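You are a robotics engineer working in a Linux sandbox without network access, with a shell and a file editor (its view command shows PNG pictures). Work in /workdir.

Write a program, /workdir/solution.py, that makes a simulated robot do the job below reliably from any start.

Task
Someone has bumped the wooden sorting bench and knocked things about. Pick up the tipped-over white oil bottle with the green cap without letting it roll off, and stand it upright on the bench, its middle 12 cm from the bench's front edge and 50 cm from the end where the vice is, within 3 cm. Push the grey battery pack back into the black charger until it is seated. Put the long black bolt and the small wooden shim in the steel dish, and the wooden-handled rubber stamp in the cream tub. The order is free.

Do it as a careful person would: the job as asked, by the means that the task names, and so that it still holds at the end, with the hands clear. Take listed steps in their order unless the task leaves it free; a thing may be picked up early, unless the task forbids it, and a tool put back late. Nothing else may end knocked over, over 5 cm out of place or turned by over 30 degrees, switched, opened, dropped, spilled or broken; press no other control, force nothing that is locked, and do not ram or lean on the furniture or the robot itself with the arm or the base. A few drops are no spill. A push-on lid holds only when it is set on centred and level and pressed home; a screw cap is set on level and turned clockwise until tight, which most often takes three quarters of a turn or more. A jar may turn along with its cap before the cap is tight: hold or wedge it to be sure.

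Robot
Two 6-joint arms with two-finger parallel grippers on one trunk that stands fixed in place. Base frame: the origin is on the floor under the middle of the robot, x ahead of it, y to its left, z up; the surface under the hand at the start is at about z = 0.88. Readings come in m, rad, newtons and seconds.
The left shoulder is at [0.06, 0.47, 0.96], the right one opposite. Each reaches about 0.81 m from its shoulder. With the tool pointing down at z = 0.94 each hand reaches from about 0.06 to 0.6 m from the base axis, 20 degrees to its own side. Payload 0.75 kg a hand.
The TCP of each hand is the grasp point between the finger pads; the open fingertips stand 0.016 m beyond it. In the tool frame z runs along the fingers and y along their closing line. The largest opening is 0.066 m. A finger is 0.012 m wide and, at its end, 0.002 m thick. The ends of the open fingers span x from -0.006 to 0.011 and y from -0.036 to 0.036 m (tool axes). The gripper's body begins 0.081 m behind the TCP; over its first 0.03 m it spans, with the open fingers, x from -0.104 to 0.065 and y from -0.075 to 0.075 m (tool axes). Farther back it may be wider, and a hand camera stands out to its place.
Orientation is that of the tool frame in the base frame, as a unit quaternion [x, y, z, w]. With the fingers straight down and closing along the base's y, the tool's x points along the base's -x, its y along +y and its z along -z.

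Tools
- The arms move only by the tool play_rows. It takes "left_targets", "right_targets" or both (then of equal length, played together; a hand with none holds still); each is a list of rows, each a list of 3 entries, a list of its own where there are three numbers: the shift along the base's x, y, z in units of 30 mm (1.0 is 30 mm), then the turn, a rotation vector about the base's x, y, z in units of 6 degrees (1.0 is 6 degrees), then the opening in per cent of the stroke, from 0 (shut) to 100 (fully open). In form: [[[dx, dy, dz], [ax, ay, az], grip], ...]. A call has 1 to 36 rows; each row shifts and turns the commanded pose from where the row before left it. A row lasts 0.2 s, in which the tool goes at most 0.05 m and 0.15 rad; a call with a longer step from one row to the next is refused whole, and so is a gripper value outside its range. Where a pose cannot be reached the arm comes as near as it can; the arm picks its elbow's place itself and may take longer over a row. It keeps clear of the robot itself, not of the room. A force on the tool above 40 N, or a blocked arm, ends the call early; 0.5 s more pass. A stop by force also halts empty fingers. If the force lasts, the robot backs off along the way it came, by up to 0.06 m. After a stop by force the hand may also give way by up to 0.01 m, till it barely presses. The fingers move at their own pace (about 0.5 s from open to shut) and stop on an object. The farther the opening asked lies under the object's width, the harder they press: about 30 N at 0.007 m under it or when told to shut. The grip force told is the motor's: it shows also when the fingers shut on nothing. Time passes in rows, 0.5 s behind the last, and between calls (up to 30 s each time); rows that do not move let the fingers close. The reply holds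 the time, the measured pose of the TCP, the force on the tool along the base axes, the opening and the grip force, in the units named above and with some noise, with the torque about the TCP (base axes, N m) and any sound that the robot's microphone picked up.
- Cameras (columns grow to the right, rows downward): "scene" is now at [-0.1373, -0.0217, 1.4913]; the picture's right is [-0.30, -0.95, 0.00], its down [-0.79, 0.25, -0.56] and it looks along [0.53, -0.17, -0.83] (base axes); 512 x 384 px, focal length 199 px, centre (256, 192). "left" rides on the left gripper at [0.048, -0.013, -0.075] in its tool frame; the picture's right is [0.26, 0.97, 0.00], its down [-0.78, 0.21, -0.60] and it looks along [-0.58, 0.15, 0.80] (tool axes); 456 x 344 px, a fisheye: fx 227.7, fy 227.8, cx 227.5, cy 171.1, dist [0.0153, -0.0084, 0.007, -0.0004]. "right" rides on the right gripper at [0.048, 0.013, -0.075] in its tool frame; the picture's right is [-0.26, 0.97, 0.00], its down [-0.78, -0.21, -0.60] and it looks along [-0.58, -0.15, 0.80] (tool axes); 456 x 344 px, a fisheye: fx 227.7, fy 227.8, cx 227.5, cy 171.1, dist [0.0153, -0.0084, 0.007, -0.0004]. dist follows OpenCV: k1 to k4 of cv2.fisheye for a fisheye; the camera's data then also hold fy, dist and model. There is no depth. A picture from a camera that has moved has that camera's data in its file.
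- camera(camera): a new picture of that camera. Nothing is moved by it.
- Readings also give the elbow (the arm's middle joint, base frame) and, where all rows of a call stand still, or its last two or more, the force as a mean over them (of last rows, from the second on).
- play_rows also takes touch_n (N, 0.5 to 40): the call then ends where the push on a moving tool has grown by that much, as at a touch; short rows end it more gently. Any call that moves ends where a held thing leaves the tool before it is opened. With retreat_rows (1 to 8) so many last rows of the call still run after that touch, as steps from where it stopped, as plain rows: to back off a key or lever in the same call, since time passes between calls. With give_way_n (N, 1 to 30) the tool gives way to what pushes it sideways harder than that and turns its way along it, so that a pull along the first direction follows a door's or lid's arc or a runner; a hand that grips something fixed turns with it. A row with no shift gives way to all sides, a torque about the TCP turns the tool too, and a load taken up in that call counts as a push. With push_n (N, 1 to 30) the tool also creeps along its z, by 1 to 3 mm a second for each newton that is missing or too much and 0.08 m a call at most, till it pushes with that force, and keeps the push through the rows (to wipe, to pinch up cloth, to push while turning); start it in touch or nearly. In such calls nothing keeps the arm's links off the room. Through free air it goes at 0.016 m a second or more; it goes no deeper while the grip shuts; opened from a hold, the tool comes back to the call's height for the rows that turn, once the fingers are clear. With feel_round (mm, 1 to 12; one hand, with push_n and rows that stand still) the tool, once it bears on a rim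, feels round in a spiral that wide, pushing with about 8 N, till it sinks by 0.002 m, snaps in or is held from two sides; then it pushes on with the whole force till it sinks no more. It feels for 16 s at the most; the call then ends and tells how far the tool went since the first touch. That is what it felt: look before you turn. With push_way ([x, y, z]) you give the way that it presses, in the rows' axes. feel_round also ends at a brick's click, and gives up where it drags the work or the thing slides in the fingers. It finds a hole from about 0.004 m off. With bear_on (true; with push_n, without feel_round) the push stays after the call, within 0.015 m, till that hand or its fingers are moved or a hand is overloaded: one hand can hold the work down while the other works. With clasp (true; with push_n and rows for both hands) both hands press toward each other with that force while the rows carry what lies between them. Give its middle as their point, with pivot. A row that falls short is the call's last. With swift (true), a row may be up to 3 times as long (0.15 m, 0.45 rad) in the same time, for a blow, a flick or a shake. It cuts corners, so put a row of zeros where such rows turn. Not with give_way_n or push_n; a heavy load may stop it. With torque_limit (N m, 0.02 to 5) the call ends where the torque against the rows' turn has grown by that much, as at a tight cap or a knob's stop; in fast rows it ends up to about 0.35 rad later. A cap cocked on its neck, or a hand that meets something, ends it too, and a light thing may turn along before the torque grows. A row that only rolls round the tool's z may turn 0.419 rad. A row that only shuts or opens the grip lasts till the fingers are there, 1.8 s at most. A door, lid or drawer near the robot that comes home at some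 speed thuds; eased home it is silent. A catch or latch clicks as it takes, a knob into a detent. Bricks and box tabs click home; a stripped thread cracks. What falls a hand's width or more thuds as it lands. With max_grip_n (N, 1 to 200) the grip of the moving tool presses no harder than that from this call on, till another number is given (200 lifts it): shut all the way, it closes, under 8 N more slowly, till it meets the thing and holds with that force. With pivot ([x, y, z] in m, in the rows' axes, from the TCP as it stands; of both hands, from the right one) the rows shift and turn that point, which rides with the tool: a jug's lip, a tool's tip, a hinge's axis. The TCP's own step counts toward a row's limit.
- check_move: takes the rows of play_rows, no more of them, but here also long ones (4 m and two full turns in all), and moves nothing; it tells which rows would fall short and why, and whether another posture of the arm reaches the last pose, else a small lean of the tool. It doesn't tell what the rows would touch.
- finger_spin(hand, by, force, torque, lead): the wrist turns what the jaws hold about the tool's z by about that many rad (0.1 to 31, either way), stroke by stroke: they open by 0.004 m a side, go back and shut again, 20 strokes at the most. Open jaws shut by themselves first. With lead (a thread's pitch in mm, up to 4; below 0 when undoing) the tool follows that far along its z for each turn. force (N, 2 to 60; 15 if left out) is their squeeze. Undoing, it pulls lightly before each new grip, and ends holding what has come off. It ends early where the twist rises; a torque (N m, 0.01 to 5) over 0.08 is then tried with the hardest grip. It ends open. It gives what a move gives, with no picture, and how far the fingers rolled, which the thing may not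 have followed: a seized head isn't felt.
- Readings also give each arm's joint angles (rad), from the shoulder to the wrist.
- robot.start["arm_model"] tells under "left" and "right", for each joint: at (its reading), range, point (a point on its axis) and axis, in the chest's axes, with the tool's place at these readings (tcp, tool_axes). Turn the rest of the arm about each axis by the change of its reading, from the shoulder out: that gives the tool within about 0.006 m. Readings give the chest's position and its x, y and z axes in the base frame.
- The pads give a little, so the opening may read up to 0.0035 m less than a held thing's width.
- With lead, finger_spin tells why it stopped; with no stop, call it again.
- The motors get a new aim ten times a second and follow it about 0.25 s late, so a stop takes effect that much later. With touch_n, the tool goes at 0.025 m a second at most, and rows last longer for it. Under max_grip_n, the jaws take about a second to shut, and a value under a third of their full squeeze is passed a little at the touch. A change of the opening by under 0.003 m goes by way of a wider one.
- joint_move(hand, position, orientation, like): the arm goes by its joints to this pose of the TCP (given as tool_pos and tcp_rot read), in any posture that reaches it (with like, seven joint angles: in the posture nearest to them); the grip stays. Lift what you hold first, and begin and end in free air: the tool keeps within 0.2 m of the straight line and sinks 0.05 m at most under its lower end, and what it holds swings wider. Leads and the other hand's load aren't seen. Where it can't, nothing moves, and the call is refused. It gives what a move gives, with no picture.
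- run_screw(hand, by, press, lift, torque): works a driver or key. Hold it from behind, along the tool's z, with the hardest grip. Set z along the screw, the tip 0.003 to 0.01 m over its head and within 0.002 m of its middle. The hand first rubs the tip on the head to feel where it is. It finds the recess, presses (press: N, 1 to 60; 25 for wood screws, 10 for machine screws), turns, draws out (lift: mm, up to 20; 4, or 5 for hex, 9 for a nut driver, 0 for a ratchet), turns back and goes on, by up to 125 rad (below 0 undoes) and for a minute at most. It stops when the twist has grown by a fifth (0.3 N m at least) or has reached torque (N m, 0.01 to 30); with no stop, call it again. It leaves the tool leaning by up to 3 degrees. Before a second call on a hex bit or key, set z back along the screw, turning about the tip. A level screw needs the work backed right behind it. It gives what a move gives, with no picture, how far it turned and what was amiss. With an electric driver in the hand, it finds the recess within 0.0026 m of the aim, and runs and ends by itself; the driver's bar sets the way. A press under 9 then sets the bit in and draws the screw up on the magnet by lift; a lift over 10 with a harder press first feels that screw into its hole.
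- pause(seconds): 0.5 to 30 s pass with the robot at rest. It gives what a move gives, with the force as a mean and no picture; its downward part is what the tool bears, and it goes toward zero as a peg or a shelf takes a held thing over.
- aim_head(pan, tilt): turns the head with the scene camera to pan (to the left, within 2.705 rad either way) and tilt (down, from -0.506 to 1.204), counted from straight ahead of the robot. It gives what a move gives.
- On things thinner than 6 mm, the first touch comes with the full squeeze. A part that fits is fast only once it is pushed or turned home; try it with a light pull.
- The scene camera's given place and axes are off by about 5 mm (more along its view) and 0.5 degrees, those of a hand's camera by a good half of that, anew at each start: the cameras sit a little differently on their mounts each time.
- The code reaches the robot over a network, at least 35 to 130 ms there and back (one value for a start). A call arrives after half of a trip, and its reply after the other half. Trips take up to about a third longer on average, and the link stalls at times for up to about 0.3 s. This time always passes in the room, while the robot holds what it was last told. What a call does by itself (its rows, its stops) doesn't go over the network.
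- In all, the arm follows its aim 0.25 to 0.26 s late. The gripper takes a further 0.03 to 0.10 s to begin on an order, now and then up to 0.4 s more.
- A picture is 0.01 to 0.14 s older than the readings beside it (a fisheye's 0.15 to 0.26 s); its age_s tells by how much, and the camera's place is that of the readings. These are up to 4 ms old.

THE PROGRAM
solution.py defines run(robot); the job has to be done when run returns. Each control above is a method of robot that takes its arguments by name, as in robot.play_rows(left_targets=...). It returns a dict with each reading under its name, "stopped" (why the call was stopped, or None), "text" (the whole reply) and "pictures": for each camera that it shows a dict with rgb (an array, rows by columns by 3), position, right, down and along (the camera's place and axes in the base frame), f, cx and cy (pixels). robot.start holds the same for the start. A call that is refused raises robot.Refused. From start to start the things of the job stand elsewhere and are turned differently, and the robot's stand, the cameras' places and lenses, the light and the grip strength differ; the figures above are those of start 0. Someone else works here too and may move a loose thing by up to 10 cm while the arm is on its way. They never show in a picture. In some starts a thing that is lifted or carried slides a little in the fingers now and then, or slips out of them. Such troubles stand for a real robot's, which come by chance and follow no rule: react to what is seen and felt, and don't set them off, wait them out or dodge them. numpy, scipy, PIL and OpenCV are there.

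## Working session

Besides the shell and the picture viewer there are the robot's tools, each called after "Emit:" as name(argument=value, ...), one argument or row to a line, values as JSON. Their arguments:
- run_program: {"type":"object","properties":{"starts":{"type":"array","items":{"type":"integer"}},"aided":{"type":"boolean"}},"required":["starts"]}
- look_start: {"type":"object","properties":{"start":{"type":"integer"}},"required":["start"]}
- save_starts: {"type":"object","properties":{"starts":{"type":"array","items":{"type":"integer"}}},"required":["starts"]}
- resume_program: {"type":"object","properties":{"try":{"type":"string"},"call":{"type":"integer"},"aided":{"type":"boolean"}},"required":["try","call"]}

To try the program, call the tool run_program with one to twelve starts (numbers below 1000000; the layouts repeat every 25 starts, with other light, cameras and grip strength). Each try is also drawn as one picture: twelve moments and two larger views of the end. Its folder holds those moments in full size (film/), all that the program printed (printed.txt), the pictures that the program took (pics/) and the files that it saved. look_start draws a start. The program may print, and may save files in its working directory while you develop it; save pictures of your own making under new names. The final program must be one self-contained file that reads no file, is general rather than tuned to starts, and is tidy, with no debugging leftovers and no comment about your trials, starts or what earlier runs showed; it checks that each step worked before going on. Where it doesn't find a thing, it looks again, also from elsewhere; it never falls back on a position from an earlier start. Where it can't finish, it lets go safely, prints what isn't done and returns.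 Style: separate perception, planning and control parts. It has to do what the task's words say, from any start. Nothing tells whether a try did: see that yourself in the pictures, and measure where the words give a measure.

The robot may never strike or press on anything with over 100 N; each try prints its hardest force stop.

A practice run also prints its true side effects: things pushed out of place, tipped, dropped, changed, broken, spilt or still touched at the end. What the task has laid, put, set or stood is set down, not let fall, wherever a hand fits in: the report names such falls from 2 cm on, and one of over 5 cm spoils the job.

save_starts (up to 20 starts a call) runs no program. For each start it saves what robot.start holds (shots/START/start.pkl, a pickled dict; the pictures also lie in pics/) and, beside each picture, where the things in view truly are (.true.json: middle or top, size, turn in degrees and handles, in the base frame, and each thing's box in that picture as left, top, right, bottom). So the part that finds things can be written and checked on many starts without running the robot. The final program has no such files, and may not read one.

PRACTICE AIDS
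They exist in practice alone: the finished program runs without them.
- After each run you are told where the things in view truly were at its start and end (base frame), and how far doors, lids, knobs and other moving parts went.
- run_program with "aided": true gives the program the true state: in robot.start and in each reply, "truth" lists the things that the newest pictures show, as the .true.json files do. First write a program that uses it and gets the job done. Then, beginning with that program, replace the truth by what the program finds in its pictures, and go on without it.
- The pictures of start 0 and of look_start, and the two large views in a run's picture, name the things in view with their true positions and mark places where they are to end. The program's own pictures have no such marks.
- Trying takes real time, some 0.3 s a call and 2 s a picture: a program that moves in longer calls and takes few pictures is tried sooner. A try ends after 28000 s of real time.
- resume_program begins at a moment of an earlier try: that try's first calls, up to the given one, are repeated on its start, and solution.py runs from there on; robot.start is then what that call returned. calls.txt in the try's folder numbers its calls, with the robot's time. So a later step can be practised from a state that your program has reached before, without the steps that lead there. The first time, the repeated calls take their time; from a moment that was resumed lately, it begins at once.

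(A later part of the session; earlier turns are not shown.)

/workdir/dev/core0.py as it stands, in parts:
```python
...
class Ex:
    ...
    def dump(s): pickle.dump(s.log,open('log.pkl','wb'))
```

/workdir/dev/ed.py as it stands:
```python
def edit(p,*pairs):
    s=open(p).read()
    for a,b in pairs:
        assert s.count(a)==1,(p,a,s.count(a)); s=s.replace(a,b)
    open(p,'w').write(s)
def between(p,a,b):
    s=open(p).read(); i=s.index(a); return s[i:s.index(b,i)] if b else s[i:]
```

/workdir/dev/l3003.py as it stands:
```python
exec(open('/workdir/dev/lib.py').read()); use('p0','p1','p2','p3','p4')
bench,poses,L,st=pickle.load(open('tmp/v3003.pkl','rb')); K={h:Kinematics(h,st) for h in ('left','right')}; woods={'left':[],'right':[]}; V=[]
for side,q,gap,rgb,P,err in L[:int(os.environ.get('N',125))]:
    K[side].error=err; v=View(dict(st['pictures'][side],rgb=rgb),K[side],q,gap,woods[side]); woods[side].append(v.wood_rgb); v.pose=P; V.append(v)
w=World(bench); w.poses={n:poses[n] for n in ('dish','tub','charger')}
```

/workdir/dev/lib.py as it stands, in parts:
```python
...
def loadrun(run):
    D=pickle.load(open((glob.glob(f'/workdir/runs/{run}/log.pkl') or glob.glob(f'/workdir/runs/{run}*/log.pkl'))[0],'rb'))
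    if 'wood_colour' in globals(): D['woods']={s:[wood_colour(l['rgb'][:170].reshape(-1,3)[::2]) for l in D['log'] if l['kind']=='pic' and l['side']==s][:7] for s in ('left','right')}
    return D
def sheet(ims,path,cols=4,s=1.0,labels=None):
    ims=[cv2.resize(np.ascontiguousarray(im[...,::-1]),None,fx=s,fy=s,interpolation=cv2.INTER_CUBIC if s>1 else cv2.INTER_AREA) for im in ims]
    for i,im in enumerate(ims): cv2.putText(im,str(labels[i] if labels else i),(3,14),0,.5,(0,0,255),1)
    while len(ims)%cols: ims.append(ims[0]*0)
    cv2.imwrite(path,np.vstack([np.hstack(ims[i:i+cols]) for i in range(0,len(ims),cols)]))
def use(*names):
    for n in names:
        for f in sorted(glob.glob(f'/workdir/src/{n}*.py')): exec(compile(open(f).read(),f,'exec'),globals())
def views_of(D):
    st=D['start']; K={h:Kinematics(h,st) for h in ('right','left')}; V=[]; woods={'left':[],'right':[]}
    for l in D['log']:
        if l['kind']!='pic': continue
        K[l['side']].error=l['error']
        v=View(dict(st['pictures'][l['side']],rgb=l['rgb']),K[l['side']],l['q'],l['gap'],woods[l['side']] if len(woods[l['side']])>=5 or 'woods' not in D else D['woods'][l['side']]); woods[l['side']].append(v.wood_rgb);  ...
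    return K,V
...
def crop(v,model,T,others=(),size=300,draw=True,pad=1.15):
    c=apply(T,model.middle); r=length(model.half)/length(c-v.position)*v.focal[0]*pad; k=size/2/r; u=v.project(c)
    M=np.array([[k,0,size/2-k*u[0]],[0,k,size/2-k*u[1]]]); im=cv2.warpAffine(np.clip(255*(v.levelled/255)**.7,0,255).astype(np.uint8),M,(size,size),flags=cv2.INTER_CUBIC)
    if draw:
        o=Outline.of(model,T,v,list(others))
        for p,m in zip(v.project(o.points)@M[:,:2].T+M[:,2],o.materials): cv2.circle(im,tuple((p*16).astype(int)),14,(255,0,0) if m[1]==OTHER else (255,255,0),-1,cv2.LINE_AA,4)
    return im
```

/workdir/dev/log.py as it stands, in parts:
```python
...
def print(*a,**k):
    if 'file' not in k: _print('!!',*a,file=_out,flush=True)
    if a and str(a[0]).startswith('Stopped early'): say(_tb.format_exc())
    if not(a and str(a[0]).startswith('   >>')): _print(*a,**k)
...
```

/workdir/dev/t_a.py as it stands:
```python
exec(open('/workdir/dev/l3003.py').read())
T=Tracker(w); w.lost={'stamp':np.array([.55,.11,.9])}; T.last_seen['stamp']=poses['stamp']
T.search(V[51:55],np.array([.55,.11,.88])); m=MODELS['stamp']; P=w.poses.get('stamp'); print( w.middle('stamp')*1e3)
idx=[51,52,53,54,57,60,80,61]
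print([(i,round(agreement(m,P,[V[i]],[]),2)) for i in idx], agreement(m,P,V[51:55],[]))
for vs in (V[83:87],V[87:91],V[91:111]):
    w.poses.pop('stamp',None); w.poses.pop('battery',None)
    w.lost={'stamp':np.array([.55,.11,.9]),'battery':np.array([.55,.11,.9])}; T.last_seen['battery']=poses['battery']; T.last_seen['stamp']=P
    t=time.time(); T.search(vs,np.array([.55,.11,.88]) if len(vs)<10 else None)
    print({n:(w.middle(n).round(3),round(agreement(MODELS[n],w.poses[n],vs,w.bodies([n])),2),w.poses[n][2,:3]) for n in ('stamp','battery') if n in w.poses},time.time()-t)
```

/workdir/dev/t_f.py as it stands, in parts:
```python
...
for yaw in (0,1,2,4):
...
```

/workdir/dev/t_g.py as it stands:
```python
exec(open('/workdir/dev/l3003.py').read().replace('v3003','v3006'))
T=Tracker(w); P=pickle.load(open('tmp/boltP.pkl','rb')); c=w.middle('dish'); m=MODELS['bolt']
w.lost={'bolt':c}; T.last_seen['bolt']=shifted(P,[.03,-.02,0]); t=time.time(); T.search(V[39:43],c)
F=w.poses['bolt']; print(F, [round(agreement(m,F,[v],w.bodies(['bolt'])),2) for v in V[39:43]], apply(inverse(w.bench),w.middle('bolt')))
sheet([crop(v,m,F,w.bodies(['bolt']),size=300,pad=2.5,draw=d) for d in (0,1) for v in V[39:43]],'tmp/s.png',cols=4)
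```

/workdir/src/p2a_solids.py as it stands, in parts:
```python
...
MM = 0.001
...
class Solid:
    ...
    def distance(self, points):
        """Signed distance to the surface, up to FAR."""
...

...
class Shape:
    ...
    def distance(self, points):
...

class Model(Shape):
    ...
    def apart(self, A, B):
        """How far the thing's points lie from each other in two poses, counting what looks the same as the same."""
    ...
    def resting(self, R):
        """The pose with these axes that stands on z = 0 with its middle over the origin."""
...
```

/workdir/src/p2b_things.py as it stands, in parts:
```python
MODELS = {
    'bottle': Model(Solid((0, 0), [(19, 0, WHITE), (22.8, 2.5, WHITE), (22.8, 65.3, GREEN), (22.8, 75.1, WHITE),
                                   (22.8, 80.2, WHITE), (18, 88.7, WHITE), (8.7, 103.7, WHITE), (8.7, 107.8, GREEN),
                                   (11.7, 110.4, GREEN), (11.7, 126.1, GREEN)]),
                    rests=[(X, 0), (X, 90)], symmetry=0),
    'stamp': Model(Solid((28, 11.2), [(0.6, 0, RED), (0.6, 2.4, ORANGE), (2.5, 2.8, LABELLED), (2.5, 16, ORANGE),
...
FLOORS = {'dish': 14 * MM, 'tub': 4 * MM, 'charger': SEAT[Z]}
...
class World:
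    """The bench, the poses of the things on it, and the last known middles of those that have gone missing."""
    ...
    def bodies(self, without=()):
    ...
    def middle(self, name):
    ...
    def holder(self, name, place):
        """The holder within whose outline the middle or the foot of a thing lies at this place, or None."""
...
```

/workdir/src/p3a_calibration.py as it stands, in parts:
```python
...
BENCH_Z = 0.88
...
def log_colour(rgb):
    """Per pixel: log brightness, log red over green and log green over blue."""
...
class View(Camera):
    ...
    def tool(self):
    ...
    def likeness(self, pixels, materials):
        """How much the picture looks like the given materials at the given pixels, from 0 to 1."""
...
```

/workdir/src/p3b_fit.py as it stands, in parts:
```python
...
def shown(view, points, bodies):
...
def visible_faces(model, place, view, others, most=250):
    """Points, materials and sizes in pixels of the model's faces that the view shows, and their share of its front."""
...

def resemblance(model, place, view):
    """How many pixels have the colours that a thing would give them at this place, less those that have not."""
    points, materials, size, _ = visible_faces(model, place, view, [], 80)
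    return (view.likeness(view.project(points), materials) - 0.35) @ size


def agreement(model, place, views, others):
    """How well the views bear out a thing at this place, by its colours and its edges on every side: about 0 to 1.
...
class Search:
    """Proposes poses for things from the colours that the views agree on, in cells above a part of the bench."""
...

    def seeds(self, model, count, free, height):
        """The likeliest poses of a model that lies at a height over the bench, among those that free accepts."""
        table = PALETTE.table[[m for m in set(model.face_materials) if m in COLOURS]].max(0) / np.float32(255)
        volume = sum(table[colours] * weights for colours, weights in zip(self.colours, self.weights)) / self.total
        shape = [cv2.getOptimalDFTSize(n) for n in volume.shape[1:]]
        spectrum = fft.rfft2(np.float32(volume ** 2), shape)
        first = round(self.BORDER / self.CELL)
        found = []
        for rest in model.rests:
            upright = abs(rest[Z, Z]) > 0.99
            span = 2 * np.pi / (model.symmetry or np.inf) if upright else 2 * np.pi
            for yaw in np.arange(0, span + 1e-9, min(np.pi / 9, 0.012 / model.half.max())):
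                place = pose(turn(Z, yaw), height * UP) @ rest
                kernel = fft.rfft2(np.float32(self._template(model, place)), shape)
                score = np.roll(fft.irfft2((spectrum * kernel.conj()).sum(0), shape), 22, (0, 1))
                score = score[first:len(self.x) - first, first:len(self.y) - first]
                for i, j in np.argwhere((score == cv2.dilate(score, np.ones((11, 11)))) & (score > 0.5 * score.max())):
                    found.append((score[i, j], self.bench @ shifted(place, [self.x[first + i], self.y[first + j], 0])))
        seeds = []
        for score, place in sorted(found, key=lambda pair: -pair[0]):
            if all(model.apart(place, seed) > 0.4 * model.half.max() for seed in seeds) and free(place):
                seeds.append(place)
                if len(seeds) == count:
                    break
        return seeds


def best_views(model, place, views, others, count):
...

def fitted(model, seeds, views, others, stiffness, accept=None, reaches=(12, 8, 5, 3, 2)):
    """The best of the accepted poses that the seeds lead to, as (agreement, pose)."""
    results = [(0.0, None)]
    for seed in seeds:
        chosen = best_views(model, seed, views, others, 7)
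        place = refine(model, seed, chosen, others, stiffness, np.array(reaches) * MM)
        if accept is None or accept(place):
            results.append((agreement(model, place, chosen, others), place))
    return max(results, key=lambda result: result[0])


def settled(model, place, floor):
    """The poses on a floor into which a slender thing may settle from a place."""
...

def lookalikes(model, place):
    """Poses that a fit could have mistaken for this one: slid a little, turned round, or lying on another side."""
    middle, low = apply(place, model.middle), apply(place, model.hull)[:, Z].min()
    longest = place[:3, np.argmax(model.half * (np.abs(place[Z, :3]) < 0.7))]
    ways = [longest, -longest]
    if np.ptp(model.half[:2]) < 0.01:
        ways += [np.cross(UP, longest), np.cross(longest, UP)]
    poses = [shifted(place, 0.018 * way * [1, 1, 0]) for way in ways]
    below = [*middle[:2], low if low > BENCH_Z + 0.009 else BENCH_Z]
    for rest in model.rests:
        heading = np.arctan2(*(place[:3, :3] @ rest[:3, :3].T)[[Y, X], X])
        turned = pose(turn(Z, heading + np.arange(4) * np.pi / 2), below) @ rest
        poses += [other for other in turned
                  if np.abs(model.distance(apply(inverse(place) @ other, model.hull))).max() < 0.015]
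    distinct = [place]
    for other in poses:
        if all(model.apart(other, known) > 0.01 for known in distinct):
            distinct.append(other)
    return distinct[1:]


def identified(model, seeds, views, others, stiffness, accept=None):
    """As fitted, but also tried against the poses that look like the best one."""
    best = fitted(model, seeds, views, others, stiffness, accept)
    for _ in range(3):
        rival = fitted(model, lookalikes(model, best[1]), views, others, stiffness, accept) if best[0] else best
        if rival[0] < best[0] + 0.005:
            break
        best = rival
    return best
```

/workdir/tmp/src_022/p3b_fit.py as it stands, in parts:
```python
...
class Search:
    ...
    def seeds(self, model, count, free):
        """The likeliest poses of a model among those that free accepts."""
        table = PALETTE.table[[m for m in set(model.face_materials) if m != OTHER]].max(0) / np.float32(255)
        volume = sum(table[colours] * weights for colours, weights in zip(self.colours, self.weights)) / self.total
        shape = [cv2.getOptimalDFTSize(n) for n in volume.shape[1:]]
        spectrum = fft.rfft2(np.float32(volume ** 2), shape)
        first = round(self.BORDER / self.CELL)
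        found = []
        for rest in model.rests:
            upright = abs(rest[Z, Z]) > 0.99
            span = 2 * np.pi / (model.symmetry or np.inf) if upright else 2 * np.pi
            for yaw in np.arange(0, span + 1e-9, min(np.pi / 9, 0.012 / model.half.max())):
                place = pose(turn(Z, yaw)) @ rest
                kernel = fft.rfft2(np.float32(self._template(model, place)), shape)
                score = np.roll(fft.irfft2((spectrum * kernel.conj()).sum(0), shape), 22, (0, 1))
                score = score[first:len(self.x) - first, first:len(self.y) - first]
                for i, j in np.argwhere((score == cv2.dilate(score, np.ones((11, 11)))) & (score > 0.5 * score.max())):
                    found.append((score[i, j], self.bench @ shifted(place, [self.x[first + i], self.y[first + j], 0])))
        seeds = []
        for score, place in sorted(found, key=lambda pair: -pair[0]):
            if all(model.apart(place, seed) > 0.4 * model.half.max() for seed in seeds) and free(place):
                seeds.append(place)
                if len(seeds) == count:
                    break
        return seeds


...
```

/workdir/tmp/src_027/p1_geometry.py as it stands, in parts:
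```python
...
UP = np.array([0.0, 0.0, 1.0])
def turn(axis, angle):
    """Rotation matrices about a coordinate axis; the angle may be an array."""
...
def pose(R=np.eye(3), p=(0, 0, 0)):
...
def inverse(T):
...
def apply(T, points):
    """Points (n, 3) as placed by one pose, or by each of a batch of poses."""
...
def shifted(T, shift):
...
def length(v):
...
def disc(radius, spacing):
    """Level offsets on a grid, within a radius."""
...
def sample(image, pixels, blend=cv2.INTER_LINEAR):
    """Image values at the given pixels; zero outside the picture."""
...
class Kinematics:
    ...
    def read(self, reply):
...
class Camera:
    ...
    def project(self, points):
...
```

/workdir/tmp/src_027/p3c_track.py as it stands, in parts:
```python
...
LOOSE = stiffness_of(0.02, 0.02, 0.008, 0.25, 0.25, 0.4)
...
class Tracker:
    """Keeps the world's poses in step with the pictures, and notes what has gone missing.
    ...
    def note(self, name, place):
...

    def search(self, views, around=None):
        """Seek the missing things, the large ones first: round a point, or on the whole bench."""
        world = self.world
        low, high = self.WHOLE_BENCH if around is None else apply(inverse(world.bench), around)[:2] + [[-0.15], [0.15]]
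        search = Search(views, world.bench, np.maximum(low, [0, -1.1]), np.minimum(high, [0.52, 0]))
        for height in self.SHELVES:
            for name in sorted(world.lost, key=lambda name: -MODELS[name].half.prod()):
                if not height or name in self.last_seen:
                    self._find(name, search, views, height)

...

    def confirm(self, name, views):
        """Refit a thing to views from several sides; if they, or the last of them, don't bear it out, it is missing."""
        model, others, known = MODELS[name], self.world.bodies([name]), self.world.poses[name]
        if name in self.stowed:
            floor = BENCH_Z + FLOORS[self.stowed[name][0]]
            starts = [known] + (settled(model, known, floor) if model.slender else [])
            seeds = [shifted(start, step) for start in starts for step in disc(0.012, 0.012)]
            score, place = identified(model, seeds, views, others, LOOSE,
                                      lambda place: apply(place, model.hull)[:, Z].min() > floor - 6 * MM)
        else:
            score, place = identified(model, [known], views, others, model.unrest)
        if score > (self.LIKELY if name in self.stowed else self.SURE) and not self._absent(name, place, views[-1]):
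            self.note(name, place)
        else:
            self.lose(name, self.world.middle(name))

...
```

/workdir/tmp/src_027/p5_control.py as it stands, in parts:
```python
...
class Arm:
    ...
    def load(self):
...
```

```bash
cd /workdir; cp -r src tmp/src_028; python3 - <<'EOF'
exec(open('dev/ed.py').read())
edit('src/p3b_fit.py',
('''    def seeds(self, model, count, free, height):
        """The likeliest poses of a model that lies at a height over the bench, among those that free accepts."""
''','''    def seeds(self, model, count, free, rests):
        """The likeliest poses of a model that lies in one of the given ways, among those that free accepts."""
'''),
("        for rest in model.rests:\n            upright","        for rest in rests:\n            upright"),
("pose(turn(Z, yaw), height * UP) @ rest","pose(turn(Z, yaw)) @ rest"),
('''def resemblance(''','''def coverage(model, place, views, others):
    """The share of a thing's upper side that the views show between them."""
    upper = model.face_points[(model.face_normals @ place[Z, :3] > 0.3) & (model.face_areas > 1e-6)]
    points = apply(place, upper[::len(upper) // 60 + 1])
    return np.any([shown(view, points, others) for view in views], 0).mean()


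def resemblance('''),
('''def fitted(model, seeds, views, others, stiffness, accept=None, reaches=(12, 8, 5, 3, 2)):
    """The best of the accepted poses that the seeds lead to, as (agreement, pose)."""
''','''def fitted(model, seeds, views, others, stiffness, credit=None, reaches=(12, 8, 5, 3, 2)):
    """The best pose that the seeds lead to, as (agreement, pose); credit weighs a pose from 0 to 1."""
'''),
('''        if accept is None or accept(place):
            results.append((agreement(model, place, chosen, others), place))
''','''        weight = credit(place) if credit else 1
        if weight:
            results.append((weight * agreement(model, place, chosen, others), place))
'''),
("def identified(model, seeds, views, others, stiffness, accept=None):","def identified(model, seeds, views, others, stiffness, credit=None):"),
("best = fitted(model, seeds, views, others, stiffness, accept)","best = fitted(model, seeds, views, others, stiffness, credit)"),
("views, others, stiffness, accept) if best[0] else best","views, others, stiffness, credit) if best[0] else best"),
('''def lookalikes(''','''def leaning(model):
    """The ways in which a thing may stand on the bench and lean against something."""
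    return [model.resting(turn(axis, angle) @ rest[:3, :3])
            for rest in model.rests for axis in (X, Y) for angle in (-0.45, 0.45)
            if model.symmetry or abs(rest[axis, Z]) < 0.5]


def lookalikes('''),
)
old=between('src/p3c_track.py','    def search(self, views','    def confirm(')
edit('src/p3c_track.py',(old,'''    def _search(self, views, around=None, reach=0.15):
        bench = self.world.bench
        low, high = self.WHOLE_BENCH if around is None else apply(inverse(bench), around)[:2] + [[-reach], [reach]]
        return Search(views, bench, *np.clip([low, high], [[0, -1.1], [0.05, -1.05]], [[0.47, -0.05], [0.52, 0]]))

    def search(self, views, around=None):
        """Seek the missing things, the large ones first: round a point, or on the whole bench."""
        search = self._search(views, around)
        for name in sorted(self.world.lost, key=lambda name: -MODELS[name].half.prod()):
            model, former = MODELS[name], self.last_seen.get(name)
            best = self._find(name, search, views, model.rests, False)
            for rests in [shifted(np.array(model.rests), height * UP) for height in self.SHELVES] + [leaning(model)]:
                if best[0] < self.CERTAIN and former is not None:
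                    score, place = self._find(name, search, views, rests, True)
                    best = (score, place) if score > best[0] + 0.02 else best
            if best[0] > self.SURE:
                self.false_alarms[name] += former is not None and model.apart(best[1], former) < 6 * MM
                self.note(name, best[1])

    def _find(self, name, search, views, rests, propped):
        """The best (agreement, pose) of a thing that lies free, or else propped on or against another one.

        What is mostly hidden counts for less: a piece of a cord looks like the end of a bolt.
        """
        model, world, others = MODELS[name], self.world, self.world.bodies()

        def possible(place):
            room = world.distance(apply(place, model.points))
            borne = not propped or room.min() < 5 * MM or world.holder(name, place) is not None
            return borne and (room < (-MM if propped else 3 * MM)).mean() < 0.25

        def credit(place):
            return possible(place) and min(coverage(model, place, views, others) / 0.8, 1)

        seeds = search.seeds(model, 8, possible, rests) + [self.last_seen[name] for _ in {name} & set(self.last_seen)]
        best = (0.0, None) if propped else identified(model, seeds, views, others, model.unrest, credit)
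        if best[0] < self.SURE:
            best = identified(model, seeds, views, others, LOOSE, credit)
        return best

'''),
('''            floor = BENCH_Z + FLOORS[self.stowed[name][0]]
            starts = [known] + (settled(model, known, floor) if model.slender else [])
            seeds = [shifted(start, step) for start in starts for step in disc(0.012, 0.012)]
''','''            holder = self.stowed[name][0]
            floor = BENCH_Z + FLOORS[holder]
            starts = [known] + (settled(model, known, floor) if model.slender else [])
            seeds = [shifted(start, step) for start in starts for step in disc(0.012, 0.012)]
            seeds += self._search(views, self.world.middle(holder), 0.06).seeds(
                model, 6, lambda place: self.world.holder(name, place) == holder,
                shifted(np.array(model.rests), FLOORS[holder] * UP))
'''))
edit('src/p3c_track.py',
("        seeds = search.seeds(model, 8, possible, rests) + [self.last_seen[name] for _ in {name} & set(self.last_seen)]\n",
 "        seeds = search.seeds(model, 8, possible, rests) + ([self.last_seen[name]] if name in self.last_seen else [])\n"))
EOF
N=46 python3 dev/t_f.py; python3 dev/t_a.py
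```

```text
[ 145.24 -154.21  -17.67] None 0.6460168564990095 1.8215305805206299
confirm [-29.51  21.52  -1.95] 1.1202712059020996
confirm [-29.51  21.52  -1.95] 1.1098906993865967
confirm [-29.51  21.52  -1.95] 0.918184757232666
confirm [-29.51  21.52  -1.95] 0.9855930805206299
[551.7  110.07 895.61]
[(51, 0.63), (52, 0.43), (53, 0.53), (54, 0.53), (57, 0.57), (60, 0.49), (80, 0.56), (61, 0.14)] 0.5579048120688058
{'stamp': (array([0.56, 0.1 , 0.9 ]), 0.48, array([-0.  ,  1.  ,  0.03])), 'battery': (array([0.57, 0.15, 0.91]), 0.43, array([-0.68,  0.73,  0.04]))} 18.00873875617981
{'stamp': (array([0.56, 0.1 , 0.9 ]), 0.49, array([0.  , 1.  , 0.02])), 'battery': (array([0.57, 0.15, 0.91]), 0.55, array([-0.63,  0.77, -0.05]))} 20.78852367401123
{'stamp': (array([0.56, 0.1 , 0.9 ]), 0.48, array([0.  , 1.  , 0.02])), 'battery': (array([0.57, 0.15, 0.91]), 0.49, array([-0.7 ,  0.71,  0.04]))} 33.74675440788269
```

```bash
cd /workdir; cat >> dev/t_g.py <<'EOF'
print(coverage(m,F,V[39:43],w.bodies(['bolt'])))
EOF
N=46 python3 dev/t_g.py
```

```text
[[-0.52  0.05  0.86  0.76]
 [ 0.86  0.03  0.51 -0.18]
 [-0.    1.   -0.06  0.89]
 [ 0.    0.    0.    1.  ]] [0.0, 0.78, 0.4, 0.64] [ 0.46 -0.61  0.  ]
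0.8055555555555556
```

View /workdir/tmp/s.png

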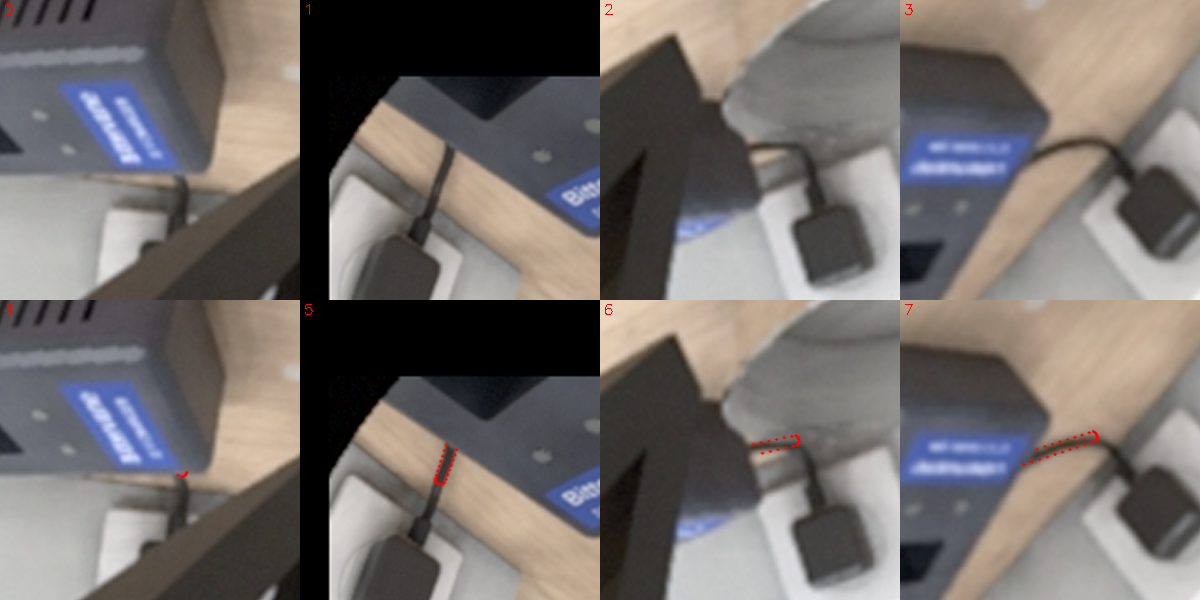

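```bash
cd /workdir; python3 - <<'EOF'
exec(open('dev/ed.py').read())
edit('src/p3b_fit.py',(between('src/p3b_fit.py','def coverage(','def resemblance('),'''def coverage(model, place, views, others):
    """The share of a thing's upper side that the views show between them, at the end where that is least."""
    axis = np.argmax(model.half * (np.abs(place[Z, :3]) < 0.7))
    upper = model.face_points[(model.face_normals @ place[Z, :3] > 0.3) & (model.face_areas > 1e-6)]
    order, count = np.argsort(upper[:, axis]), max(len(upper) // 5, 1)
    points = apply(place, upper[np.r_[order[:count], order[-count:]]])
    return np.any([shown(view, points, others) for view in views], 0).reshape(2, -1).mean(1).min()


'''))
edit('src/p3c_track.py',("others) / 0.8, 1)","others) / 0.6, 1)"))
EOF
N=46 python3 dev/t_f.py
cat > dev/t_fp.py <<'EOF'
# false positives: search with the true thing masked
exec(open('/workdir/dev/lib.py').read()); use('p0','p1','p2','p3','p4')
names=sys.argv[1].split(','); ims=[]; labels=[]
for run in sys.argv[2:]:
    D=loadrun(run); D['log']=[l for l in D['log'] if l['kind']=='pic'][:21]; K,V=views_of(D); poses=V[20].log['poses']; V=V[:20]; s=run
    for n in names:
        if n not in poses: continue
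        w=World(D['bench']); w.poses={k:p for k,p in poses.items() if k!=n}; MODELS['twin']=m=MODELS[n]; w.poses['twin']=poses[n]
        T=Tracker(w); T.last_seen[n]=poses[n]; S=T._search(V); res=[T._find(n,S,V,m.rests,False)]
        res+=[T._find(n,S,V,r,True) for r in [shifted(np.array(m.rests),h*UP) for h in T.SHELVES]+[leaning(m)]]
        sc,P=max(res,key=lambda r:r[0]); o=w.bodies(['twin']); s+='  %s true %.2f cov %.1f false %s'%(n,agreement(m,poses[n],best_views(m,poses[n],V,o,7),o),coverage(m,poses[n],V,o),np.array([r[0] for r in res]))
        if sc>0.36: ims.append(crop(best_views(m,P,V,w.bodies(),1)[0],m,P,w.bodies(),size=200,pad=2)); labels.append('%s %.2f'%(n,sc))
    print(s,flush=True)
if ims: sheet(ims,'tmp/s_%s.png'%names[0],cols=6,labels=labels)
EOF
R="024_start209 024_start211 024_start212 024_start213 024_start214 024_start215 025_start216 025_start217 025_start218 025_start219 025_start220 025_start221 025_start222 026_start1001 026_start1002 026_start1003 026_start1005 026_start1006"
(OMP_NUM_THREADS=1 timeout 560 python3 dev/t_fp.py bolt $R > tmp/fp_bolt.txt 2>&1 &) ; OMP_NUM_THREADS=1 timeout 560 python3 dev/t_fp.py shim,battery,stamp 024_start209 024_start211 024_start212 025_start216 025_start217 026_start1001; cat tmp/fp_bolt.txt
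```

```text
[ 159.42 -145.39  -17.84] None 0.5391558064848178 1.4317963123321533
confirm [-29.51  21.52  -1.95] 0.895653247833252
confirm [-29.51  21.52  -1.95] 0.8782079219818115
confirm [-29.51  21.52  -1.95] 0.9065496921539307
confirm [-29.51  21.52  -1.95] 0.9109280109405518
024_start209  shim true 0.80 cov 1.0 false [0.17 0.8  0.8  0.8  0.8 ]  battery true 0.69 cov 1.0 false [0.   0.72 0.72 0.72 0.72]  stamp true 0.55 cov 1.0 false [0.11 0.58 0.58 0.56 0.56]
024_start211  shim true 0.84 cov 1.0 false [0.18 0.84 0.84 0.84 0.84]  battery true 0.65 cov 1.0 false [0.18 0.65 0.65 0.65 0.65]  stamp true 0.58 cov 1.0 false [0.12 0.58 0.58 0.58 0.58]
024_start212  shim true 0.65 cov 1.0 false [0.11 0.67 0.67 0.67 0.67]  battery true 0.70 cov 1.0 false [0.15 0.71 0.7  0.7  0.7 ]  stamp true 0.54 cov 1.0 false [0.12 0.59 0.56 0.55 0.55]
025_start216  shim true 0.53 cov 1.0 false [0.12 0.52 0.54 0.51 0.52]  battery true 0.62 cov 1.0 false [0.17 0.63 0.62 0.62 0.62]  stamp true 0.53 cov 1.0 false [0.12 0.55 0.56 0.54 0.54]
025_start217  shim true 0.69 cov 1.0 false [0.32 0.7  0.7  0.7  0.7 ]  battery true 0.67 cov 1.0 false [0.17 0.67 0.67 0.67 0.67]  stamp true 0.58 cov 1.0 false [0.08 0.59 0.59 0.59 0.59]
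026_start1001  shim true 0.84 cov 1.0 false [0.21 0.85 0.84 0.84 0.84]  battery true 0.66 cov 1.0 false [0.11 0.66 0.66 0.66 0.66]  stamp true 0.58 cov 1.0 false [0.12 0.59 0.58 0.58 0.58]
024_start209  bolt true 0.89 cov 1.0 false [0.65 0.9  0.89 0.89 0.89]
024_start211  bolt true 0.86 cov 1.0 false [0.61 0.87 0.87 0.87 0.87]
024_start212  bolt true 0.87 cov 1.0 false [0.46 0.87 0.87 0.87 0.87]
024_start213  bolt true 0.82 cov 1.0 false [0.47 0.82 0.82 0.82 0.82]
024_start214  bolt true 0.84 cov 1.0 false [0.48 0.84 0.84 0.84 0.84]
024_start215  bolt true 0.84 cov 1.0 false [0.53 0.84 0.83 0.83 0.83]
025_start216  bolt true 0.79 cov 1.0 false [0.67 0.78 0.78 0.78 0.78]
025_start217  bolt true 0.79 cov 1.0 false [0.61 0.84 0.84 0.84 0.84]
025_start218  bolt true 0.83 cov 1.0 false [0.56 0.83 0.82 0.82 0.82]
025_start219  bolt true 0.79 cov 1.0 false [0.   0.81 0.81 0.81 0.81]
025_start220  bolt true 0.85 cov 1.0 false [0.51 0.86 0.86 0.86 0.86]
025_start221  bolt true 0.85 cov 1.0 false [0.65 0.85 0.85 0.85 0.85]
025_start222  bolt true 0.82 cov 1.0 false [0.6  0.83 0.82 0.82 0.82]
026_start1001  bolt true 0.84 cov 1.0 false [0.67 0.84 0.84 0.84 0.84]
026_start1002  bolt true 0.80 cov 1.0 false [0.7  0.79 0.79 0.79 0.79]
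026_start1003  bolt true 0.83 cov 1.0 false [0.47 0.83 0.83 0.83 0.83]
026_start1005  bolt true 0.83 cov 1.0 false [0.52 0.83 0.83 0.83 0.83]
026_start1006  bolt true 0.83 cov 1.0 false [0.49 0.84 0.84 0.84 0.84]
```

```bash
cd /workdir; python3 - <<'EOF'
s=open('dev/t_fp.py').read()
s=s.replace("T.last_seen[n]=poses[n]; ","")
s=s.replace("sc,P=max(res,key=lambda r:r[0]);","res=[r if r[1] is not None and length(apply(r[1],m.middle)-apply(poses[n],m.middle))>0.03 else (0,None) for r in res]; sc,P=max(res,key=lambda r:r[0]);")
open('dev/t_fp.py','w').write(s)
EOF
R="024_start209 024_start211 024_start212 024_start213 024_start214 024_start215 025_start216 025_start217 025_start218 025_start219 025_start220 025_start221 025_start222 026_start1001 026_start1002 026_start1003 026_start1005 026_start1006"
(OMP_NUM_THREADS=1 timeout 560 python3 dev/t_fp.py bolt $R > tmp/fp_bolt.txt 2>&1 &) ; OMP_NUM_THREADS=1 timeout 560 python3 dev/t_fp.py shim,battery,stamp 024_start209 024_start211 024_start212 025_start216 025_start217 026_start1001; cat tmp/fp_bolt.txt
```

```text
024_start209  shim true 0.80 cov 1.0 false [0.   0.   0.   0.15 0.  ]  battery true 0.69 cov 1.0 false [0.   0.   0.11 0.   0.  ]  stamp true 0.55 cov 1.0 false [0.   0.   0.   0.16 0.  ]
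024_start211  shim true 0.84 cov 1.0 false [0.18 0.   0.   0.19 0.  ]  battery true 0.65 cov 1.0 false [0.18 0.   0.21 0.21 0.16]  stamp true 0.58 cov 1.0 false [0 0 0 0 0]
024_start212  shim true 0.65 cov 1.0 false [0.11 0.   0.   0.16 0.  ]  battery true 0.70 cov 1.0 false [0.15 0.   0.11 0.23 0.13]  stamp true 0.54 cov 1.0 false [0.   0.   0.   0.15 0.  ]
025_start216  shim true 0.53 cov 1.0 false [0.12 0.   0.   0.13 0.  ]  battery true 0.62 cov 1.0 false [0.17 0.   0.16 0.2  0.18]  stamp true 0.53 cov 1.0 false [0 0 0 0 0]
025_start217  shim true 0.69 cov 1.0 false [0.32 0.   0.   0.11 0.  ]  battery true 0.67 cov 1.0 false [0.17 0.   0.15 0.27 0.19]  stamp true 0.58 cov 1.0 false [0.   0.   0.   0.15 0.  ]
026_start1001  shim true 0.84 cov 1.0 false [0.21 0.   0.   0.21 0.  ]  battery true 0.66 cov 1.0 false [0.11 0.   0.2  0.19 0.21]  stamp true 0.58 cov 1.0 false [0.   0.   0.   0.14 0.  ]
024_start209  bolt true 0.89 cov 1.0 false [0.65 0.   0.24 0.28 0.64]
024_start211  bolt true 0.86 cov 1.0 false [0.61 0.   0.26 0.47 0.57]
024_start212  bolt true 0.87 cov 1.0 false [0.46 0.   0.55 0.28 0.62]
024_start213  bolt true 0.82 cov 1.0 false [0.47 0.   0.42 0.35 0.54]
024_start214  bolt true 0.84 cov 1.0 false [0.48 0.   0.43 0.35 0.53]
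024_start215  bolt true 0.84 cov 1.0 false [0.53 0.   0.55 0.32 0.55]
025_start216  bolt true 0.79 cov 1.0 false [0.67 0.   0.   0.34 0.57]
025_start217  bolt true 0.79 cov 1.0 false [0.61 0.   0.38 0.34 0.52]
025_start218  bolt true 0.83 cov 1.0 false [0.56 0.   0.38 0.34 0.58]
025_start219  bolt true 0.79 cov 1.0 false [0.   0.   0.3  0.25 0.61]
025_start220  bolt true 0.85 cov 1.0 false [0.51 0.   0.27 0.42 0.58]
025_start221  bolt true 0.85 cov 1.0 false [0.65 0.   0.57 0.32 0.61]
025_start222  bolt true 0.82 cov 1.0 false [0.6  0.   0.31 0.32 0.56]
026_start1001  bolt true 0.84 cov 1.0 false [0.67 0.   0.36 0.29 0.61]
026_start1002  bolt true 0.80 cov 1.0 false [0.7  0.   0.26 0.29 0.57]
026_start1003  bolt true 0.83 cov 1.0 false [0.47 0.   0.33 0.33 0.57]
026_start1005  bolt true 0.83 cov 1.0 false [0.52 0.   0.37 0.3  0.54]
026_start1006  bolt true 0.83 cov 1.0 false [0.49 0.   0.31 0.29 0.58]
```

View /workdir/tmp/s_bolt.png

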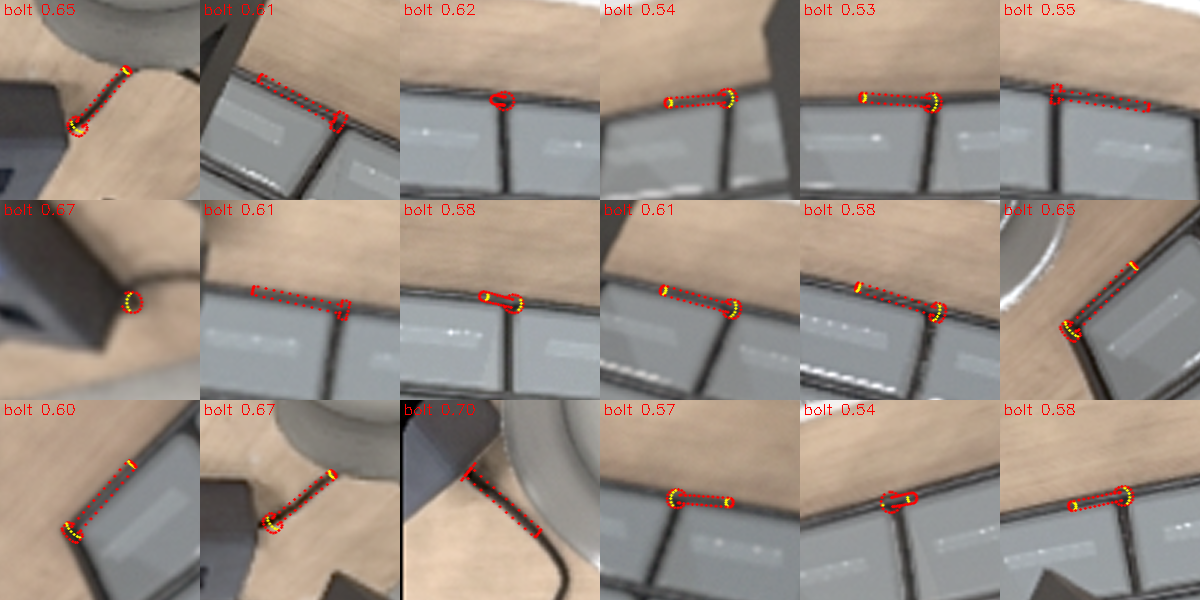

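```bash
cd /workdir; python3 - <<'EOF'
exec(open('dev/ed.py').read())
edit('src/p3b_fit.py',(between('src/p3b_fit.py','def coverage(','def resemblance('),'''def entirety(model, place, views, others):
    """How plainly the views show both ends of a thing, and show a slender one ending there: 0 to 1."""
    axis = np.argmax(model.half * (np.abs(place[Z, :3]) < 0.7))
    upper = model.face_points[(model.face_normals @ place[Z, :3] > 0.3) & (model.face_areas > 1e-6)]
    order, count = np.argsort(upper[:, axis]), max(len(upper) // 5, 1)
    ends = apply(place, upper[np.r_[order[:count], order[-count:]]])
    seen = np.any([shown(view, ends, others) for view in views], 0).reshape(2, -1).mean(1).min()
    runs_on = np.zeros(2)
    if model.slender:
        reach = np.outer([1, -1], model.half[axis] + np.array([4, 6, 8]) * MM).reshape(-1, 1)
        beyond = apply(place, model.middle + reach * np.eye(3)[axis])
        sights = np.array([shown(view, beyond, others + [(model, place)]) / length(beyond - view.position) ** 2
                           for view in views])
        alike = np.array([view.likeness(view.project(beyond), model.face_materials[0]) for view in views])
        runs_on = (((alike * sights).sum(0) + 0.3) / (sights.sum(0) + 1)).reshape(2, -1).mean(1)
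    return min(seen / 0.6, 1) * np.minimum(1.1 - runs_on, 1).prod()


'''))
edit('src/p3c_track.py',("possible(place) and min(coverage(model, place, views, others) / 0.6, 1)","possible(place) and entirety(model, place, views, others)"),
("""
        What is mostly hidden counts for less: a piece of a cord looks like the end of a bolt.
""","""
        It has to show as a whole: a piece of a cord or of a dark frame looks like a bolt.
"""))
EOF
sed -i 's/coverage(m,poses\[n\],V,o)/entirety(m,poses[n],V,o)/; s/cov %.1f/ent %.2f/' dev/t_fp.py
N=46 python3 dev/t_f.py
R1="024_start209 024_start211 024_start212 024_start213 024_start214 024_start215 025_start216 025_start217 025_start218"; R2="025_start219 025_start220 025_start221 025_start222 026_start1001 026_start1002 026_start1003 026_start1005 026_start1006"
(OMP_NUM_THREADS=1 timeout 500 python3 dev/t_fp.py bolt $R1 > tmp/fp_bolt.txt 2>&1 &) ; OMP_NUM_THREADS=1 timeout 500 python3 dev/t_fp.py bolt,shim $R2; cat tmp/fp_bolt.txt
```

```text
025_start219  bolt true 0.79 ent 1.00 false [0.   0.   0.11 0.18 0.22]  shim true 0.64 ent 0.84 false [0.11 0.   0.   0.13 0.  ]
025_start220  bolt true 0.85 ent 1.00 false [0.09 0.   0.16 0.21 0.24]  shim true 0.72 ent 0.92 false [0.19 0.   0.   0.14 0.  ]
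025_start221  bolt true 0.85 ent 1.00 false [0.32 0.   0.31 0.17 0.31]  shim true 0.54 ent 0.79 false [0.   0.   0.   0.14 0.  ]
025_start222  bolt true 0.82 ent 1.00 false [0.29 0.   0.09 0.16 0.43]  shim true 0.69 ent 1.00 false [0.07 0.   0.   0.12 0.  ]
026_start1001  bolt true 0.84 ent 1.00 false [0.37 0.   0.09 0.19 0.28]  shim true 0.84 ent 0.48 false [0.19 0.   0.   0.17 0.  ]
026_start1002  bolt true 0.80 ent 1.00 false [0.35 0.   0.21 0.18 0.35]  shim true 0.63 ent 0.62 false [0.1  0.   0.   0.16 0.  ]
026_start1003  bolt true 0.83 ent 1.00 false [0.32 0.   0.33 0.19 0.19]  shim true 0.84 ent 0.84 false [0.1  0.   0.   0.16 0.  ]
026_start1005  bolt true 0.83 ent 1.00 false [0.34 0.   0.27 0.21 0.34]  shim true 0.67 ent 0.92 false [0.15 0.   0.   0.14 0.  ]
026_start1006  bolt true 0.83 ent 1.00 false [0.42 0.   0.19 0.2  0.23]  shim true 0.76 ent 1.00 false [0.15 0.   0.   0.16 0.  ]
024_start209  bolt true 0.89 ent 1.00 false [0.44 0.   0.15 0.21 0.26]
024_start211  bolt true 0.86 ent 1.00 false [0.34 0.   0.16 0.26 0.44]
024_start212  bolt true 0.87 ent 1.00 false [0.38 0.   0.44 0.14 0.43]
024_start213  bolt true 0.82 ent 1.00 false [0.34 0.   0.32 0.26 0.33]
024_start214  bolt true 0.84 ent 1.00 false [0.25 0.   0.22 0.19 0.21]
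024_start215  bolt true 0.84 ent 1.00 false [0.12 0.   0.34 0.21 0.4 ]
025_start216  bolt true 0.79 ent 1.00 false [0.46 0.   0.   0.16 0.48]
025_start217  bolt true 0.79 ent 1.00 false [0.39 0.   0.19 0.18 0.23]
025_start218  bolt true 0.83 ent 1.00 false [0.44 0.   0.39 0.17 0.33]Traceback (most recent call last):
  File "/workdir/dev/t_f.py", line 4, in <module>
    print((w.middle('bolt')-c)*1e3,w.holder('bolt',w.poses['bolt']),agreement(m,w.poses['bolt'],V[39:43],w.bodies(['bolt'])),time.time()-t)
           ~~~~~~~~^^^^^^^^
  File "/workdir/src/p2b_things.py", line 67, in middle
    return apply(self.poses[name], MODELS[name].middle)
                 ~~~~~~~~~~^^^^^^
KeyError: 'bolt'
```

```bash
cd /workdir; cat > dev/t_h.py <<'EOF'
exec(open('/workdir/dev/l3003.py').read().replace('v3003','v3006'))
T=Tracker(w); P=pickle.load(open('tmp/boltP.pkl','rb')); c=w.middle('dish'); m=MODELS['bolt']; vs=V[39:43]; o=w.bodies()
print(agreement(m,P,vs,o),entirety(m,P,vs,o),[round(entirety(m,P,[v],o),2) for v in vs],[round(agreement(m,P,[v],o),2) for v in vs])
room=w.distance(apply(P,m.points)); print((room<-MM).mean(),room.min(),w.holder('bolt',P))
S=T._search(vs,c)
for r in [shifted(np.array(m.rests),h*UP) for h in T.SHELVES]+[leaning(m)]:
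    sc,F=T._find('bolt',S,vs,r,True); print(sc,F is not None and (apply(F,m.middle)-c)*1e3)
sheet([crop(v,m,P,o,size=300,pad=2.5,draw=d) for d in (0,1) for v in vs],'tmp/s.png',cols=4)
EOF
N=46 python3 dev/t_h.py
```

```text
0.535336943955428 0.4582426840197217 [np.float64(0.48), np.float64(0.52), np.float64(0.44), np.float64(0.29)] [0.51, 0.7, 0.04, 0.64]
0.0 0.0029374957 dish
0.1111048745238653 [138.07 115.   -15.69]
0.32936051443410014 [-26.07  25.19  -4.16]
0.16023208320310553 [   1.97 -114.98   23.88]
0.2081712154275131 [125.72 127.56  -7.64]
```

View /workdir/tmp/s.png

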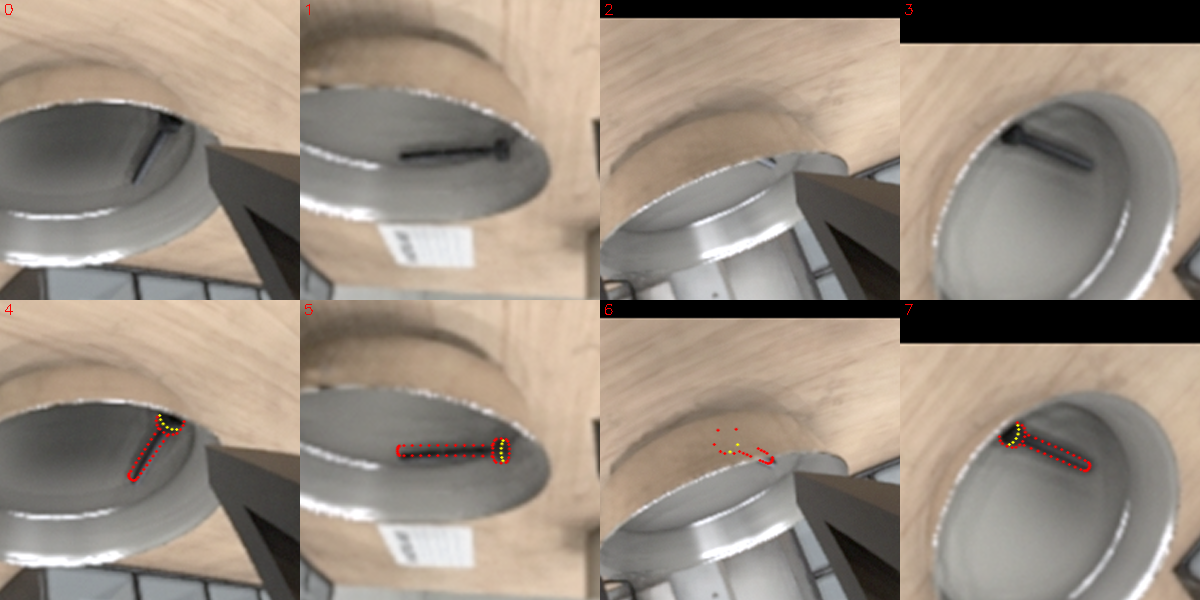

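```bash
cd /workdir; python3 - <<'EOF'
exec(open('dev/ed.py').read())
edit('src/p3b_fit.py',("and show a slender one ending there","and show a rod ending there"),
("    if model.slender:\n        reach","    if model.slender and not model.symmetry:\n        reach"),
("np.minimum(1.1 - runs_on, 1).prod()","np.clip(1.15 - 1.5 * runs_on, 0, 1).prod()"))
edit('src/p3c_track.py',("possible(place) and entirety(model, place, views, others)","possible(place) and (1 if world.holder(name, place) else entirety(model, place, views, others))"),
("It has to show as a whole: a piece","In the open it has to show as a whole: a piece"))
EOF
N=46 python3 dev/t_f.py
R1="024_start209 024_start211 024_start212 024_start213 024_start214 024_start215 025_start216 025_start217 025_start218"; R2="025_start219 025_start220 025_start221 025_start222 026_start1001 026_start1002 026_start1003 026_start1005 026_start1006"
(OMP_NUM_THREADS=1 timeout 500 python3 dev/t_fp.py bolt $R1 > tmp/fp_bolt.txt 2>&1 &) ; OMP_NUM_THREADS=1 timeout 500 python3 dev/t_fp.py bolt $R2; sleep 10; cat tmp/fp_bolt.txt
```

```text
[-26.07  25.19  -4.16] dish 0.5240083471095434 11.640682697296143
confirm [-29.51  21.52  -1.95] 1.0793213844299316
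confirm [-29.51  21.52  -1.95] 1.0323340892791748
confirm [-29.51  21.52  -1.95] 0.9823932647705078
confirm [-29.51  21.52  -1.95] 1.0793087482452393
025_start219  bolt true 0.79 ent 1.00 false [0.   0.   0.04 0.14 0.09]
025_start220  bolt true 0.85 ent 1.00 false [0.   0.   0.12 0.14 0.15]
025_start221  bolt true 0.85 ent 1.00 false [0.   0.   0.23 0.11 0.31]
025_start222  bolt true 0.82 ent 1.00 false [0.21 0.   0.03 0.12 0.39]
026_start1001  bolt true 0.84 ent 1.00 false [0.28 0.   0.01 0.15 0.16]
026_start1002  bolt true 0.80 ent 1.00 false [0.22 0.   0.19 0.14 0.29]
026_start1003  bolt true 0.83 ent 1.00 false [0.3  0.   0.33 0.13 0.03]
026_start1005  bolt true 0.83 ent 1.00 false [0.04 0.   0.24 0.17 0.26]
026_start1006  bolt true 0.83 ent 1.00 false [0.42 0.   0.16 0.15 0.12]
024_start209  bolt true 0.89 ent 1.00 false [0.38 0.   0.11 0.18 0.23]
024_start211  bolt true 0.86 ent 1.00 false [0.32 0.   0.16 0.26 0.44]
024_start212  bolt true 0.87 ent 1.00 false [0.3  0.   0.42 0.08 0.37]
024_start213  bolt true 0.82 ent 1.00 false [0.28 0.   0.25 0.26 0.27]
024_start214  bolt true 0.84 ent 1.00 false [0.12 0.   0.21 0.12 0.13]
024_start215  bolt true 0.84 ent 1.00 false [0.02 0.   0.33 0.3  0.35]
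025_start216  bolt true 0.79 ent 1.00 false [0.36 0.   0.   0.11 0.42]
025_start217  bolt true 0.79 ent 1.00 false [0.38 0.   0.15 0.13 0.16]
```

```bash
cd /workdir; sed -i 's/np.clip(1.15 - 1.5 \* runs_on/np.clip(1.05 - 1.5 * runs_on/' src/p3b_fit.py; cat > dev/t_bat.py <<'EOF'
# the battery's agreement and colours in logged views
exec(open('/workdir/dev/lib.py').read()); use('p0','p1','p2','p3','p4')
m=MODELS['battery']; S={}; C={}
def add(kind,v,P,o):
    pts,mat,size,share=visible_faces(m,P,v,o,1500)
    if share<0.25 or length(v.position-P[:3,3])>0.3: return
    S.setdefault(kind,[]).append(agreement(m,P,[v],o)); loc=apply(inverse(P),pts); c=log_colour(sample(v.levelled,v.project(pts))); lk=v.likeness(v.project(pts),mat)
    for nm,k in (('stem',(loc[:,2]>.003)&(loc[:,2]<.021)),('low',(loc[:,2]>.027)&(loc[:,2]<.036)),('grey',(loc[:,2]>.040)&(loc[:,2]<.050)),('plate',loc[:,2]>.052),('under',loc[:,2]<.0001)):
        k=k&(size>np.median(size)*.7)
        if k.sum()>8: C.setdefault((kind,nm),[]).append([*np.median(c[k],0),lk[k]@size[k]/size[k].sum()])
for run in "024_start209 024_start211 024_start212 024_start213 024_start214 025_start216 025_start217 026_start1001 026_start1002 026_start1003".split():
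    D=loadrun(run); keep=[l for l in D['log'] if l['kind']=='pic' and 'poses' in l]
    for l in keep:
        held=l.get('held'); w=World(D['bench']); w.poses=l['poses']
        if held and held[0]=='battery': K,(v,)=views_of(dict(D,log=[l])); add('held',v,v.tool@held[1],w.bodies())
        elif not held and 'battery' in w.poses and length(l['pose'][:3,3]-w.middle('battery'))<0.24:
            K,(v,)=views_of(dict(D,log=[l])); P=w.poses['battery']; add('seated' if w.holder('battery',P) else 'stand' if P[2,2]>.9 else 'flipped' if P[2,2]<-.9 else 'side',v,P,w.bodies(['battery']))
exec(open('/workdir/dev/l3003.py').read().split('\n',1)[1]); B=pickle.load(open('tmp/batP.pkl','rb')) if os.path.exists('tmp/batP.pkl') else None
if B is None:
    T=Tracker(w); w.lost={'battery':np.array([.55,.11,.9])}; T.last_seen['battery']=poses['battery']; T.search(V[83:91],np.array([.55,.11,.88])); B=w.poses.pop('battery'); pickle.dump(B,open('tmp/batP.pkl','wb'))
for v in V[83:111]: add('fallen',v,B,w.bodies())
for k,s in S.items(): print(k,len(s),np.quantile(s,[.1,.5,.9]))
if len(sys.argv)>1:
    for k,c in sorted(C.items()): print(k,len(c),*[np.quantile(np.array(c)[:,i],[.1,.5,.9]) for i in range(4)])
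EOF
python3 dev/t_bat.py 1
```

```text
Traceback (most recent call last):
  File "/workdir/dev/t_bat.py", line 20, in <module>
    T=Tracker(w); w.lost={'battery':np.array([.55,.11,.9])}; T.last_seen['battery']=poses['battery']; T.search(V[83:91],np.array([.55,.11,.88])); B=w.poses.pop('battery'); pickle.dump(B,open('tmp/batP.pkl','wb'))
                                                                                                                                                    ~~~~~~~~~~~^^^^^^^^^^^
KeyError: 'battery'
```

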